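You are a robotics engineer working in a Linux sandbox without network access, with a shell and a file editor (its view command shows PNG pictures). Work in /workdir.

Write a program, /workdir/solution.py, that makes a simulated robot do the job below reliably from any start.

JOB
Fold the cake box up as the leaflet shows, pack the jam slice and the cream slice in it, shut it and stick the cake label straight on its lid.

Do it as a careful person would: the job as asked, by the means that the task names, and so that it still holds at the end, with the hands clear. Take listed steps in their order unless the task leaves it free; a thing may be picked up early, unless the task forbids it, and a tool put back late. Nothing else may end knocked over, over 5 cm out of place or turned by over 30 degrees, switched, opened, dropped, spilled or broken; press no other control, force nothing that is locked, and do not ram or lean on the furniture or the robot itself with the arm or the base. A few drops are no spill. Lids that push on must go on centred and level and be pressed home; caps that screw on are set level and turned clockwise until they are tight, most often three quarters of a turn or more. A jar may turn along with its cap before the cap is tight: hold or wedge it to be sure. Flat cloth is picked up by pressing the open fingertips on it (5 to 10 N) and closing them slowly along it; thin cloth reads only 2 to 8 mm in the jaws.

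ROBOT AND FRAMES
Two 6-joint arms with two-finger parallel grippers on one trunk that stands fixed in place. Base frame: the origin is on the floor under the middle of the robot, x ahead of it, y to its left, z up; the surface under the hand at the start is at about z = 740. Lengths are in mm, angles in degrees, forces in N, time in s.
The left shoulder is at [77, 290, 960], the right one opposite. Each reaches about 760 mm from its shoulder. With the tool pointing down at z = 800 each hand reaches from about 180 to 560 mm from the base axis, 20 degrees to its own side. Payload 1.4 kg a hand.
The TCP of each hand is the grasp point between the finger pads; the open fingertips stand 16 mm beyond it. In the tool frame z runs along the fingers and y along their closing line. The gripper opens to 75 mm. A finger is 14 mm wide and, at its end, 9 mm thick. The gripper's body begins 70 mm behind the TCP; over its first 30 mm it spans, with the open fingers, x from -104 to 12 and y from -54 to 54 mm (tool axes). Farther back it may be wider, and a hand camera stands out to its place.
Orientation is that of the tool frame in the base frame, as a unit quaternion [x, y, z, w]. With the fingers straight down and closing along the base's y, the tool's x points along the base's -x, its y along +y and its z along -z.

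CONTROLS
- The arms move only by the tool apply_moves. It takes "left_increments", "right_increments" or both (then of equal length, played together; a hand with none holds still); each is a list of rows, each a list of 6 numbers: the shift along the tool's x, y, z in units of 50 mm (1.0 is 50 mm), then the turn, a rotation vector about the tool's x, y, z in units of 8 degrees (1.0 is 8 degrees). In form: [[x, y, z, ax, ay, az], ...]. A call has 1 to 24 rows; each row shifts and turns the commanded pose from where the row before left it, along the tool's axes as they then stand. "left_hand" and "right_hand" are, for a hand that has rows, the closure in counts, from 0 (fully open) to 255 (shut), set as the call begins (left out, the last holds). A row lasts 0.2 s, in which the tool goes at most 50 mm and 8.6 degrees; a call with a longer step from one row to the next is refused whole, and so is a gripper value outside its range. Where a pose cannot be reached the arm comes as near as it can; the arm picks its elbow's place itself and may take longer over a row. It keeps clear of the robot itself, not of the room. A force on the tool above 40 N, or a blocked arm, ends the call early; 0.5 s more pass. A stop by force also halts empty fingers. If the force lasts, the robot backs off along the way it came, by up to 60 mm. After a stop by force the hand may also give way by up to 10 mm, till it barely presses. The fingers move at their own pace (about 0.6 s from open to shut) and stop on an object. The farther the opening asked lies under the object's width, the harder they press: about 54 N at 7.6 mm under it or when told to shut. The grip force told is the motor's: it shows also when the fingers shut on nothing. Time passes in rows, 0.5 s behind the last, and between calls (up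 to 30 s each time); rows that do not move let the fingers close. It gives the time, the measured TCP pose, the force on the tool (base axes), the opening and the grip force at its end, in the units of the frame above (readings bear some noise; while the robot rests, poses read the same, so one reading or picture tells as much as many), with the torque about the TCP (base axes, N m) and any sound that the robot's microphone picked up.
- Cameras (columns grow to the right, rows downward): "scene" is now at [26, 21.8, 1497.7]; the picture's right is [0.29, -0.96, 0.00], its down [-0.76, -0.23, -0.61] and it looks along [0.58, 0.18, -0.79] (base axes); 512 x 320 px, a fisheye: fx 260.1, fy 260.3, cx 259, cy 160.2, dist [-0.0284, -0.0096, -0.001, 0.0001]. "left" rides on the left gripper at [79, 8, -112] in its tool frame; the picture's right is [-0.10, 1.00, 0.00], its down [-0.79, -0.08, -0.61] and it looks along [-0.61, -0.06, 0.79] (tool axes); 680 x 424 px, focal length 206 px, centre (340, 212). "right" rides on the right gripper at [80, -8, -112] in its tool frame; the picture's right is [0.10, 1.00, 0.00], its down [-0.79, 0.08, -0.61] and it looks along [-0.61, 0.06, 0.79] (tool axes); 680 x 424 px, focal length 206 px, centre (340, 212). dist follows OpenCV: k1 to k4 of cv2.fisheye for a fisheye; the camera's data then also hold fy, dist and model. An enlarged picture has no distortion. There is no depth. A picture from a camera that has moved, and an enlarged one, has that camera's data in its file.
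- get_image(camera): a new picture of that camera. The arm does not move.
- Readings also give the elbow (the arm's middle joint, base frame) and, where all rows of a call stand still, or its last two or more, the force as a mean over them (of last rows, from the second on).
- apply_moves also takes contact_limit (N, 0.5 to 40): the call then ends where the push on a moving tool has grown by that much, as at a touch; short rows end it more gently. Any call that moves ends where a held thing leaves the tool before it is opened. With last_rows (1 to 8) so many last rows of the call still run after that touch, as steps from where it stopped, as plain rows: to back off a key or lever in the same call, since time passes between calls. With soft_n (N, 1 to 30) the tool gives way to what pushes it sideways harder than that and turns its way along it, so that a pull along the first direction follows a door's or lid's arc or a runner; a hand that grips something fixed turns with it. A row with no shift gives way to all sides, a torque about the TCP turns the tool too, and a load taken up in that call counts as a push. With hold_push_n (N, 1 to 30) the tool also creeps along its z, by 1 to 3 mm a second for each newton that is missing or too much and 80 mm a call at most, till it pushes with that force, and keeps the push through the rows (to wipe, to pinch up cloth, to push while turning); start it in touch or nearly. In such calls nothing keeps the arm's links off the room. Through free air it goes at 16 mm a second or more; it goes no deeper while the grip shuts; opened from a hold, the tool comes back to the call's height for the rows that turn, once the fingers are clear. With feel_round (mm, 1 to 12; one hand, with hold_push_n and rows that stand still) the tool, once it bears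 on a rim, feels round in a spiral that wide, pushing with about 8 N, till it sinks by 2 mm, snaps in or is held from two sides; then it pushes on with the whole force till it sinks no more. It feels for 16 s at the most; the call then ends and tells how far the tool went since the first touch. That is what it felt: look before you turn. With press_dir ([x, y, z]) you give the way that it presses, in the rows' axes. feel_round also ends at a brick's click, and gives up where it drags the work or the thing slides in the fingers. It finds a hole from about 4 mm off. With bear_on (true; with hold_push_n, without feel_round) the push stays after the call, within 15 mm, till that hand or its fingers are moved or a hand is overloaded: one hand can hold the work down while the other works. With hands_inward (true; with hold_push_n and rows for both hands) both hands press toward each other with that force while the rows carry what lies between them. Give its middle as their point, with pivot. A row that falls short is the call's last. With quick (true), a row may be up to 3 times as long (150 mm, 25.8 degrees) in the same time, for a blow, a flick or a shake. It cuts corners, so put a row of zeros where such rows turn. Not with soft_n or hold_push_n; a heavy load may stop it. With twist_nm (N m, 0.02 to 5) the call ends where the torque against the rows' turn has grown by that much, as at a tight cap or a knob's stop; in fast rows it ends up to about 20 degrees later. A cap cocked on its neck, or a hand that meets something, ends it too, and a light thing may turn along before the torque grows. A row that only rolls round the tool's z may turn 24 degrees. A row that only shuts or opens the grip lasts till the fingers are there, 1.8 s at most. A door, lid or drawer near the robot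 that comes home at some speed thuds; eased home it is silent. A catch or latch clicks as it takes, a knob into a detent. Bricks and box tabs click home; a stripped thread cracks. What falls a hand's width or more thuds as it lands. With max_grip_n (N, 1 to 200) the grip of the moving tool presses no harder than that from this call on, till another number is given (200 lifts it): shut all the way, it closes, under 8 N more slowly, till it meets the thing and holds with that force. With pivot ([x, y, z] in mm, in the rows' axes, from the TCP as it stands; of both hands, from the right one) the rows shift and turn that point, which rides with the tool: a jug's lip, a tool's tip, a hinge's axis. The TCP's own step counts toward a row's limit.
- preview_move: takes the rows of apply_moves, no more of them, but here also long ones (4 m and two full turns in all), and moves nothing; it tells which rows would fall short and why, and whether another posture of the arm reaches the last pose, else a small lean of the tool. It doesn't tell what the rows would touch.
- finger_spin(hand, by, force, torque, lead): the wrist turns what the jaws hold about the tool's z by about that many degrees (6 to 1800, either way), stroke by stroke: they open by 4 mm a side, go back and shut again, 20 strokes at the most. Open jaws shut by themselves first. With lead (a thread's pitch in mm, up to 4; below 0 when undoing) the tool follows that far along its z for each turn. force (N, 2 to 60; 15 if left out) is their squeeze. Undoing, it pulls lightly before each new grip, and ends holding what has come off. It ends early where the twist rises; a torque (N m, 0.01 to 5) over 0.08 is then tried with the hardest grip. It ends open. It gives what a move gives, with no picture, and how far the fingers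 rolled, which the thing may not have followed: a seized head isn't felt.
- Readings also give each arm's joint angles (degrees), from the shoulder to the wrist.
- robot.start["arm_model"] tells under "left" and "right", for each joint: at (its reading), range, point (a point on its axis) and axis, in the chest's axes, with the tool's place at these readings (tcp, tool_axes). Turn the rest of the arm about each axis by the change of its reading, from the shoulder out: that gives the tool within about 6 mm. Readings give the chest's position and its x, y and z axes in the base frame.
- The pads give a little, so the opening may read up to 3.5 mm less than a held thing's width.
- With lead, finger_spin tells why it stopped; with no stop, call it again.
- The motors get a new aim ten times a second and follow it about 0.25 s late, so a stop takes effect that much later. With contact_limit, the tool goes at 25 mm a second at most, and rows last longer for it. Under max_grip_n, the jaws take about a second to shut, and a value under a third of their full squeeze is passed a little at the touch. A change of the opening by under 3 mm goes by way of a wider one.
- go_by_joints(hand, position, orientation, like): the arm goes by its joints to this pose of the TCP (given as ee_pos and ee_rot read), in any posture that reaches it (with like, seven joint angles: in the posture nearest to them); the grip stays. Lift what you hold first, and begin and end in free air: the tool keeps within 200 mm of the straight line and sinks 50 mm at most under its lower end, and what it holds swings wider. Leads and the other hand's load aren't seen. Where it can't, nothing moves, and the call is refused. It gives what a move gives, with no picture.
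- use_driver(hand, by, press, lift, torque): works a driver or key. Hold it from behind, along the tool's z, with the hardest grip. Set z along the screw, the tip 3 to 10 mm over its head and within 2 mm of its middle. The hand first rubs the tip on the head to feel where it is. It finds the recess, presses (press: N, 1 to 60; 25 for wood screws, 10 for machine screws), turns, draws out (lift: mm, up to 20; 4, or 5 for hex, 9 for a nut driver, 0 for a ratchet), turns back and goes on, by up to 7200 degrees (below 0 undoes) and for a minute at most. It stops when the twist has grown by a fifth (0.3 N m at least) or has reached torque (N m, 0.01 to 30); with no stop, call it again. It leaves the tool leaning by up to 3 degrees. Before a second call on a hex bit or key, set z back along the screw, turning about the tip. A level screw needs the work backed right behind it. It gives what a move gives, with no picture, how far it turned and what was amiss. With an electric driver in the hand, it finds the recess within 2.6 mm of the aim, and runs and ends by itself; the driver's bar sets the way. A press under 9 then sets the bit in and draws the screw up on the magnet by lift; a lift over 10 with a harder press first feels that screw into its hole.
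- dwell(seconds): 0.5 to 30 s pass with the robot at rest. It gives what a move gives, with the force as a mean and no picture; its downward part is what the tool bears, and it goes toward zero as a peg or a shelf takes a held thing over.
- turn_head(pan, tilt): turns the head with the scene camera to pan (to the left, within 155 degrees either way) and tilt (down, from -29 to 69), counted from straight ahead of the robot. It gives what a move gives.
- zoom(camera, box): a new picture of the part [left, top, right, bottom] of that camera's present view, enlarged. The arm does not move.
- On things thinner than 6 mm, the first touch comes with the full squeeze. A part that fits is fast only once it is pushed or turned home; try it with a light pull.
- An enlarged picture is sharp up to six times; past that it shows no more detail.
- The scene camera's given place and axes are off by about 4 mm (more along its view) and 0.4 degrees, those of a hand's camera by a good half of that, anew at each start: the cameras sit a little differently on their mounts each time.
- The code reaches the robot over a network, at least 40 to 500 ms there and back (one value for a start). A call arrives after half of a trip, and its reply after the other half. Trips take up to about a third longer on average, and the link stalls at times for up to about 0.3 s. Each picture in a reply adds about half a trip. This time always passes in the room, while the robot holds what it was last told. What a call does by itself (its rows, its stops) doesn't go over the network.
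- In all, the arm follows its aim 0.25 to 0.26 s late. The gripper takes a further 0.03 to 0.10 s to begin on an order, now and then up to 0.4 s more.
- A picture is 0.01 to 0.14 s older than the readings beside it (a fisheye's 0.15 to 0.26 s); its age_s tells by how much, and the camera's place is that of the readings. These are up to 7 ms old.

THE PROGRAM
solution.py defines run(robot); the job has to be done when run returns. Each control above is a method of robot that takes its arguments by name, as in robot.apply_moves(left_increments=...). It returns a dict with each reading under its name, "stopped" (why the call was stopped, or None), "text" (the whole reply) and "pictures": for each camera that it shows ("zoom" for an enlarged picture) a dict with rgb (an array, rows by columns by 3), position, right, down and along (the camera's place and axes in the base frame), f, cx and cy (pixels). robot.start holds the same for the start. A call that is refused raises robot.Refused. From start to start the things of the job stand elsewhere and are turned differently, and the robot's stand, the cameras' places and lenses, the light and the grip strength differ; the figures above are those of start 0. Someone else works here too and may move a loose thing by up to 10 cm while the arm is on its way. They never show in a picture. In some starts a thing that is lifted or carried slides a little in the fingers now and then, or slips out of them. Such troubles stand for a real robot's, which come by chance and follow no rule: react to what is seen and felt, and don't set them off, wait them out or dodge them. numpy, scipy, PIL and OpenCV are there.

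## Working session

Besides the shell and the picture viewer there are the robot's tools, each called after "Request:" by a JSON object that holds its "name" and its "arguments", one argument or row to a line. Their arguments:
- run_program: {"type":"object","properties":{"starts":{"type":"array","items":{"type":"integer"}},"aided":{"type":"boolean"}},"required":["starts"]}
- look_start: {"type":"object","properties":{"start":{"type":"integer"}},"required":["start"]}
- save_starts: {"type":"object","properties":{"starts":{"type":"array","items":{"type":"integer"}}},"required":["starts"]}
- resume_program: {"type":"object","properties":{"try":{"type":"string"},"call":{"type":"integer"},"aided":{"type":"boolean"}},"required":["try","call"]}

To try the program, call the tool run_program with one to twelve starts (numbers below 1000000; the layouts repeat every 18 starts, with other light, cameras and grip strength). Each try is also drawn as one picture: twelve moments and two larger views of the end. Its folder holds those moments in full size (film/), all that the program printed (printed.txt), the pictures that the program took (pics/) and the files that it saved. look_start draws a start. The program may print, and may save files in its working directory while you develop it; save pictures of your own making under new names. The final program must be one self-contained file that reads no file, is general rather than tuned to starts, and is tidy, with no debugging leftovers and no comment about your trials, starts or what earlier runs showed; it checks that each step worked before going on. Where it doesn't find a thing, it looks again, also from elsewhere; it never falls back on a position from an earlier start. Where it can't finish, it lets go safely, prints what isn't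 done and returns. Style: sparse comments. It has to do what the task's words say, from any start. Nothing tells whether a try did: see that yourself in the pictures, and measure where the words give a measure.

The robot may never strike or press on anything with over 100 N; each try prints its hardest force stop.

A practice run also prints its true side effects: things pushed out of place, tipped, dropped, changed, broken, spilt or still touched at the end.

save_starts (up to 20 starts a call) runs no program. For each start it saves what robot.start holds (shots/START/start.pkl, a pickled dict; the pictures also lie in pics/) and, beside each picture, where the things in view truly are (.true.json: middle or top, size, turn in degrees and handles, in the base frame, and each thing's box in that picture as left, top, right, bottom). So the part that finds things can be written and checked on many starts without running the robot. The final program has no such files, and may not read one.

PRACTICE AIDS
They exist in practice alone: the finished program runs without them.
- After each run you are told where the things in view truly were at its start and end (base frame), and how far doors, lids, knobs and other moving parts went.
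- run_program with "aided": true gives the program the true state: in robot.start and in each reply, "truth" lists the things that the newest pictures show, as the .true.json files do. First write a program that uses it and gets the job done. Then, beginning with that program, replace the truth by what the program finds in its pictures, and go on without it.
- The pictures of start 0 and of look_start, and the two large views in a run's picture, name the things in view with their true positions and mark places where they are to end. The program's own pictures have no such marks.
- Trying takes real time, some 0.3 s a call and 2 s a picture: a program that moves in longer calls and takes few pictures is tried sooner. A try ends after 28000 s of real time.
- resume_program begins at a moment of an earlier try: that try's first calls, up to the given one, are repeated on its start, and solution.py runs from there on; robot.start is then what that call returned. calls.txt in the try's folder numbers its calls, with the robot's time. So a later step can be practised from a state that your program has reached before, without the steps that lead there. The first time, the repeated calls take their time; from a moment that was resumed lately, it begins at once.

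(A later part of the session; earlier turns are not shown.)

```bash
cd /workdir; wc -l dev/f0.py dev/f1.py dev/f2.py dev/f3.py dev/dbg.py; cat dev/f0.py
```

```text
  166 dev/f0.py
  318 dev/f1.py
  342 dev/f2.py
   47 dev/f3.py
   49 dev/dbg.py
  922 total
"""Folds the cake box, packs both slices, shuts the box and labels its lid.

Box frame: the origin is the middle of the base, u runs along its length, v toward the lid.
Hinges (0 is flat): fw, bw front and back wall, l lid, tf tuck flap and, after r or l for the
side, fe, be front and back ear, lw lid wing, ow, wt, iw outer wall, wall top and inner wall.
"""
import re
from contextlib import suppress
import cv2
import numpy as np
from scipy.optimize import least_squares
from scipy.spatial.transform import Rotation
HANDS=('left','right'); SIDE={'right':1,'left':-1}; OTHER={'left':'right','right':'left'}; TABLE=740.; SLICES=('jam slice','cream slice'); LABEL='cake label'
X,Y,Z=np.eye(3); DOWN=np.diag([-1.,1,-1])
class Upset(Exception): """A step did not come off; it may be tried again."""
class Undone(Exception): """A step failed at every try."""
'# ---- geometry'
def V(*a): return np.array(a,float)
def norm(v): return float(np.sqrt(np.dot(v,v)))
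def unit(v): return np.asarray(v,float)/norm(v)
def cross(a,b): return np.array([a[1]*b[2]-a[2]*b[1],a[2]*b[0]-a[0]*b[2],a[0]*b[1]-a[1]*b[0]])
def expm(w): return cv2.Rodrigues(np.radians(np.asarray(w,float)))[0]
def logm(R): return np.degrees(Rotation.from_matrix(R).as_rotvec())
def rot(axis,deg): return expm(unit(axis)*deg)
def sind(a): return np.sin(np.radians(a))
def cosd(a): return np.cos(np.radians(a))
def heading(B): return float(np.degrees(np.arctan2(B[1,0],B[0,0])))
def turned(angle): return (angle+180)%360-180
def slant(level): return lambda a:level*cosd(a)+Z*sind(a)
def frame(z,x):
    z=unit(z); x=unit(x-z*np.dot(x,z)); return np.column_stack([x,cross(z,x),z])
def tip(P,R,spot=(0,0,16),F=None):
    """A way point that puts this spot of the fingers at P and pushes there with the force F."""
    return (P-R@V(*spot),R,F,spot)
'# ---- the arms'
JOINT_AT=V([60,300,919],[80,300,960],[80,300,1224],[325,300,1284],[364.5,300,1210],[325,300,1174.7])
JOINT_AXIS=V([0,0,-1],[0,1,0],[0,1,0],[0,1,0],[1,0,0],[0,0,1])
Q_REF=V(0,0,90,90,90,0); Q_MIN=V(-148,-88,2,-88,2,-118); Q_MAX=V(173,118,175,88,178,118); Q_MID=V(20,40,90,50,90,0); Q_HOME=V(0,45,85,50,90,0)
STIFFNESS=V(80,80,80,10,10,10); GAIN=1-V(7,0,2.5,7,3.5,0)/1000; PLAY=V(.16,0,0,.06,.04,.03)
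def shoulder(h): return JOINT_AT[0]*(1,-SIDE[h],1)
def fk(h,q):
    """The tool's place and axes, the Jacobian, and the joints' places."""
    m=V(1,-SIDE[h],1); pts=np.vstack([JOINT_AT,(281,300,1043.7)])*m; axes=JOINT_AXIS*m*m[1]; R=DOWN
    for j in range(6):
        Q=expm(axes[j]*(q[j]-Q_REF[j])); o=pts[j].copy()
        pts[j:]=(pts[j:]-o)@Q.T+o; axes[j:]=axes[j:]@Q.T; R=Q@R
    return pts[6],R,np.vstack([np.cross(axes,pts[6]-pts[:6]).T,axes.T]),pts[:6]
def ik(h,p,R):
    """Joint angles for a pose, whatever their stops, and by how far the arm is too short."""
    s=-SIDE[h]; upper,fore=264,252.24; w=p+R@V(-44,0,-166.3)-(60,s*300,960); swing=np.degrees(np.arctan2(-s*w[1],w[0])); M=expm(Z*s*swing)@R@DOWN
    pitch=np.arctan2(M[0,2],M[2,2]); x=np.hypot(w[0],w[1])-20+74*np.sin(pitch); z=w[2]+74*np.cos(pitch)
    bend=np.arccos(np.clip((x*x+z*z-upper**2-fore**2)/(2*upper*fore),-1,1)); lift=np.degrees(np.arctan2(x,z)-np.arctan2(fore*np.sin(bend),upper+fore*np.cos(bend))); elbow=np.degrees(bend)+13.761
    wrist=(np.degrees(pitch)-lift-elbow+180,90-s*np.degrees(np.arcsin(np.clip(M[1,2],-1,1))),s*np.degrees(np.arctan2(M[1,0],M[1,1])))
    return V(swing,lift,elbow,*wrist),max(np.hypot(x,z)-upper-fore,0)
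def slack(h,p,R):
    q,short=ik(h,p,R)
    return min((q-Q_MIN).min(),(Q_MAX-q).min(),q[2]-30)-short
def arm_shift(h,error):
    """The joints' zero errors turn the tool but hardly move it at Q_HOME; the shoulders sag a little."""
    Q=expm((-.41*SIDE[h],-.22,0)); o=shoulder(h)
    return o-Q@o+error[6:]+fk(h,Q_HOME)[0]-fk(h,Q_HOME+error[:6])[0],Q
def true_pose(h,q,error):
    t,Q=arm_shift(h,error); p,R=fk(h,Q_MID+(q-Q_MID)*GAIN+error[:6])[:2]
    return t+Q@p,Q@R
def on_deck(p,R):
    """Whether the hand's camera would meet the robot's body."""
    camera=p+R@V(79,0,-112)
    return camera[0]<194 and camera[2]<894
def closure(gap): return int(round(np.clip(255*(1-gap/75),0,255)))
def rows_of(poses): return [[*map(float,R0.T@(p-p0)/50),*map(float,logm(R0.T@R)/8)] for (p0,R0),(p,R) in zip(poses,poses[1:])]
class Bot:
    """The robot, moved in true poses, and what is known of the things before it."""
    def __init__(self,robot):
        self.robot=robot; self.last=robot.start; self.clicks=0; self.cmd={h:self.read(h) for h in HANDS}; self.aim=dict(self.cmd)
        self.error={h:np.zeros(9) for h in HANDS}; self.mount={h:np.zeros(6) for h in HANDS}; self.eye=(np.zeros(3),np.eye(3))
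        self.prior={n:(0,1.5) for n in HINGES}; self.A=dict.fromkeys(HINGES,0); self.things={}; self.exits={}; self.seen=False
        self.O=self.B=self.table=self.pink=self.head=self.sight=None
    def call(self,name,**kw):
        reply=getattr(self.robot,name)(**kw); text=reply['text']; self.clicks+='click' in text
        if 'left_ee_pos' in reply: self.last=reply
        if 'commanded pose is now the measured' in text: self.cmd={h:self.read(h) for h in HANDS}
        elif 'out of reach' in text: self.cmd.update({h:self.read(h) for h in HANDS if h+'_increments' in kw})
        dev_call(self,name,kw,reply)
        return reply
    def read(self,h): return V(*self.last[h+'_ee_pos']),Rotation.from_quat(self.last[h+'_ee_rot']).as_matrix()
    def gap(self,h): return self.last[h+'_finger_gap']
    def joints(self,h):
        q=ik(h,*self.read(h))[0]
        return q-PLAY*np.tanh((ik(h,*self.cmd[h])[0]-q)/.3)
    def pose(self,h): return true_pose(h,self.joints(h),self.error[h])
    def at(self,h):
        p,R=self.pose(h); return p+R@V(*self.aim[h][3])
    def command(self,h,p,R,F,spot):
        """What to ask for so that the tool truly gets to p, R and pushes there with the force F."""
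        t,Q=arm_shift(h,self.error[h]); q=ik(h,Q.T@(p-t),Q.T@R)[0]; q=Q_MID+(q-self.error[h][:6]-Q_MID)/GAIN
        if F is not None: q=q+np.degrees(fk(h,q)[2].T@np.r_[F,cross(R@V(*spot),F)]/1000/STIFFNESS)
        return fk(h,q)[:2]
    def within_reach(self,h,p,R,F=None,spot=(0,0,16)):
        """Leans the tool toward the shoulder where the wrist would meet its stop."""
        point=p+R@V(*spot); axis=cross((point-shoulder(h))*(1,1,0),Z)
        for lean in range(0,26,2):
            w=tip(point,rot(axis,lean)@R,spot,F); q=ik(h,*w[:2])[0]
            if q[3]-self.error[h][3]<83 and q[2]>28: break
        else: return p,R,F,spot
        for _ in range(6):
            if on_deck(*w[:2]): w=tip(point,rot(Y,2)@w[1],spot,F)
        dev_lean(self,h,lean)
        return w
    def path(self,left=(),right=(),turn=8.5,hold=0,raw=False,tries=2,**kw):
        """Way points for each hand; a bare number among them sets the length of the rows from there on."""
        ways={}; pace={}; step=48; self.seen=False
        for h,way in zip(HANDS,(left,right)):
            for w in way:
                if np.isscalar(w): pace[len(ways.get(h,()))]=w
                else: ways.setdefault(h,[]).append(w if raw else self.within_reach(h,*w))
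        if not raw:
            dev_plan(self,ways,kw)
            self.aim.update({h:way[-1] for h,way in ways.items()}); ways={h:[self.command(h,*w) for w in way] for h,way in ways.items()}
        poses={h:[self.cmd[h]] for h in ways}
        for k in range(max(map(len,ways.values()))):
            step=pace.get(k,step); legs={h:(*poses[h][-1],*way[min(k,len(way)-1)]) for h,way in ways.items()}
            n=int(max(max(norm(p-p0)/step,norm(logm(R0.T@R))/turn) for p0,R0,p,R in legs.values()))+1
            for h,(p0,R0,p,R) in legs.items(): poses[h]+=[(p0+(p-p0)*i/n,R0@expm(logm(R0.T@R)*i/n)) for i in range(1,n+1)]
        poses={h:t+t[-1:]*hold for h,t in poses.items()}; count=max(map(len,poses.values()))-1
        for i in range(0,count,24):
            part={h:t[i:i+25] for h,t in poses.items()}; self.cmd.update({h:t[-1] for h,t in part.items()}); before=dict(self.cmd)
            reply=self.call('apply_moves',**{h+'_increments':rows_of(t) for h,t in part.items()},**kw)
            if reply['stopped'] and tries>0:
                '# a stop resets the commands of both hands'
                row=re.search(r'row (\d+)',reply['text']); done=min(i+(int(row[1]) if row else 0),count)
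                rest={h:[12,*poses[h][done:]] if h in poses else [before[h]] for h in HANDS}
                return self.path(**rest,raw=True,tries=tries-(.25 if 'left the tool' in reply['text'] else 1),**kw)
            if reply['stopped'] or 'out of reach' in reply['text']: raise Upset('a move was cut short')
    def go(self,h,*way,gap=None,**kw):
        if gap is not None: kw[h+'_hand']=closure(gap)
        self.path(**{h:way},**kw)
    def move(self,hold=0,raw=False,**points): self.path(**{h:[w] for h,w in points.items()},hold=hold,raw=raw)
    def nudge(self,h,shift,step,**kw): self.go(h,step,(self.cmd[h][0]+shift,self.cmd[h][1]),raw=True,**kw)
    def grip(self,h,gap,force=200,rows=1):
        before=dict(self.cmd); kw={h+'_hand':closure(gap),'max_grip_n':force}
        if self.call('apply_moves',**{h+'_increments':[[0.]*6]*rows},**kw)['stopped']: self.path(**{g:[before[g]] for g in HANDS},raw=True,hold=2,**kw)
    def settle(self,h,n=1):
        """Makes up for what friction and weight leave between the tool and its aim."""
        for _ in range(n):
            p,R=self.pose(h); shift=self.aim[h][0]-p; turn=logm(self.aim[h][1]@R.T)
            if max(norm(shift),norm(turn))>.7: self.move(**{h:(self.cmd[h][0]+shift,expm(turn)@self.cmd[h][1])},raw=True)
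    def rest(self,R,**places):
        away={h:(p,R) for h,p in places.items() if norm(self.aim[h][0]-p)>40}
        if away: self.move(**away,hold=1)
    def aside(self,*hands): self.rest(DOWN,**{h:V(300,-SIDE[h]*285,925) for h in hands})
    def stow(self,*hands): self.rest(rot(Y,-12)@DOWN,**{h:V(270,320,1020) if h=='left' else V(230,-420,1020) for h in hands})
    def expect(self,**hinges):
        """Each hinge's likely angle, and how far it may be off."""
        self.prior.update(hinges); self.seen=False
    def scene(self,P=None,half=66):
        """The head camera's picture, enlarged round the point P if one is given."""
        if P is None: c=self.head=self.call('get_image',camera='scene')['pictures']['scene']
        else:
            u,v=np.clip(project(self.head,P),half,V(*self.head['rgb'].shape[1::-1])-half).astype(int).tolist()
            c=self.call('zoom',camera='scene',box=[u-half,v-half,u+half,v+half])['pictures']['zoom']
        p,R=camera_pose(c)
        return with_pose(c,p+self.eye[0],self.eye[1]@R)
    def hand_view(self,h):
        """A hand camera's picture, and that camera's place and axes on the tool."""
        c=self.call('get_image',camera=h)['pictures'][h]; tp,tR=self.read(h); a,A=self.pose(h); p,R=camera_pose(c); at,axes=tR.T@(p-tp),tR.T@R; m=self.mount[h]
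        return with_pose(c,a+A@(at+axes@m[:3]),A@axes@expm(m[3:])),at,axes
```

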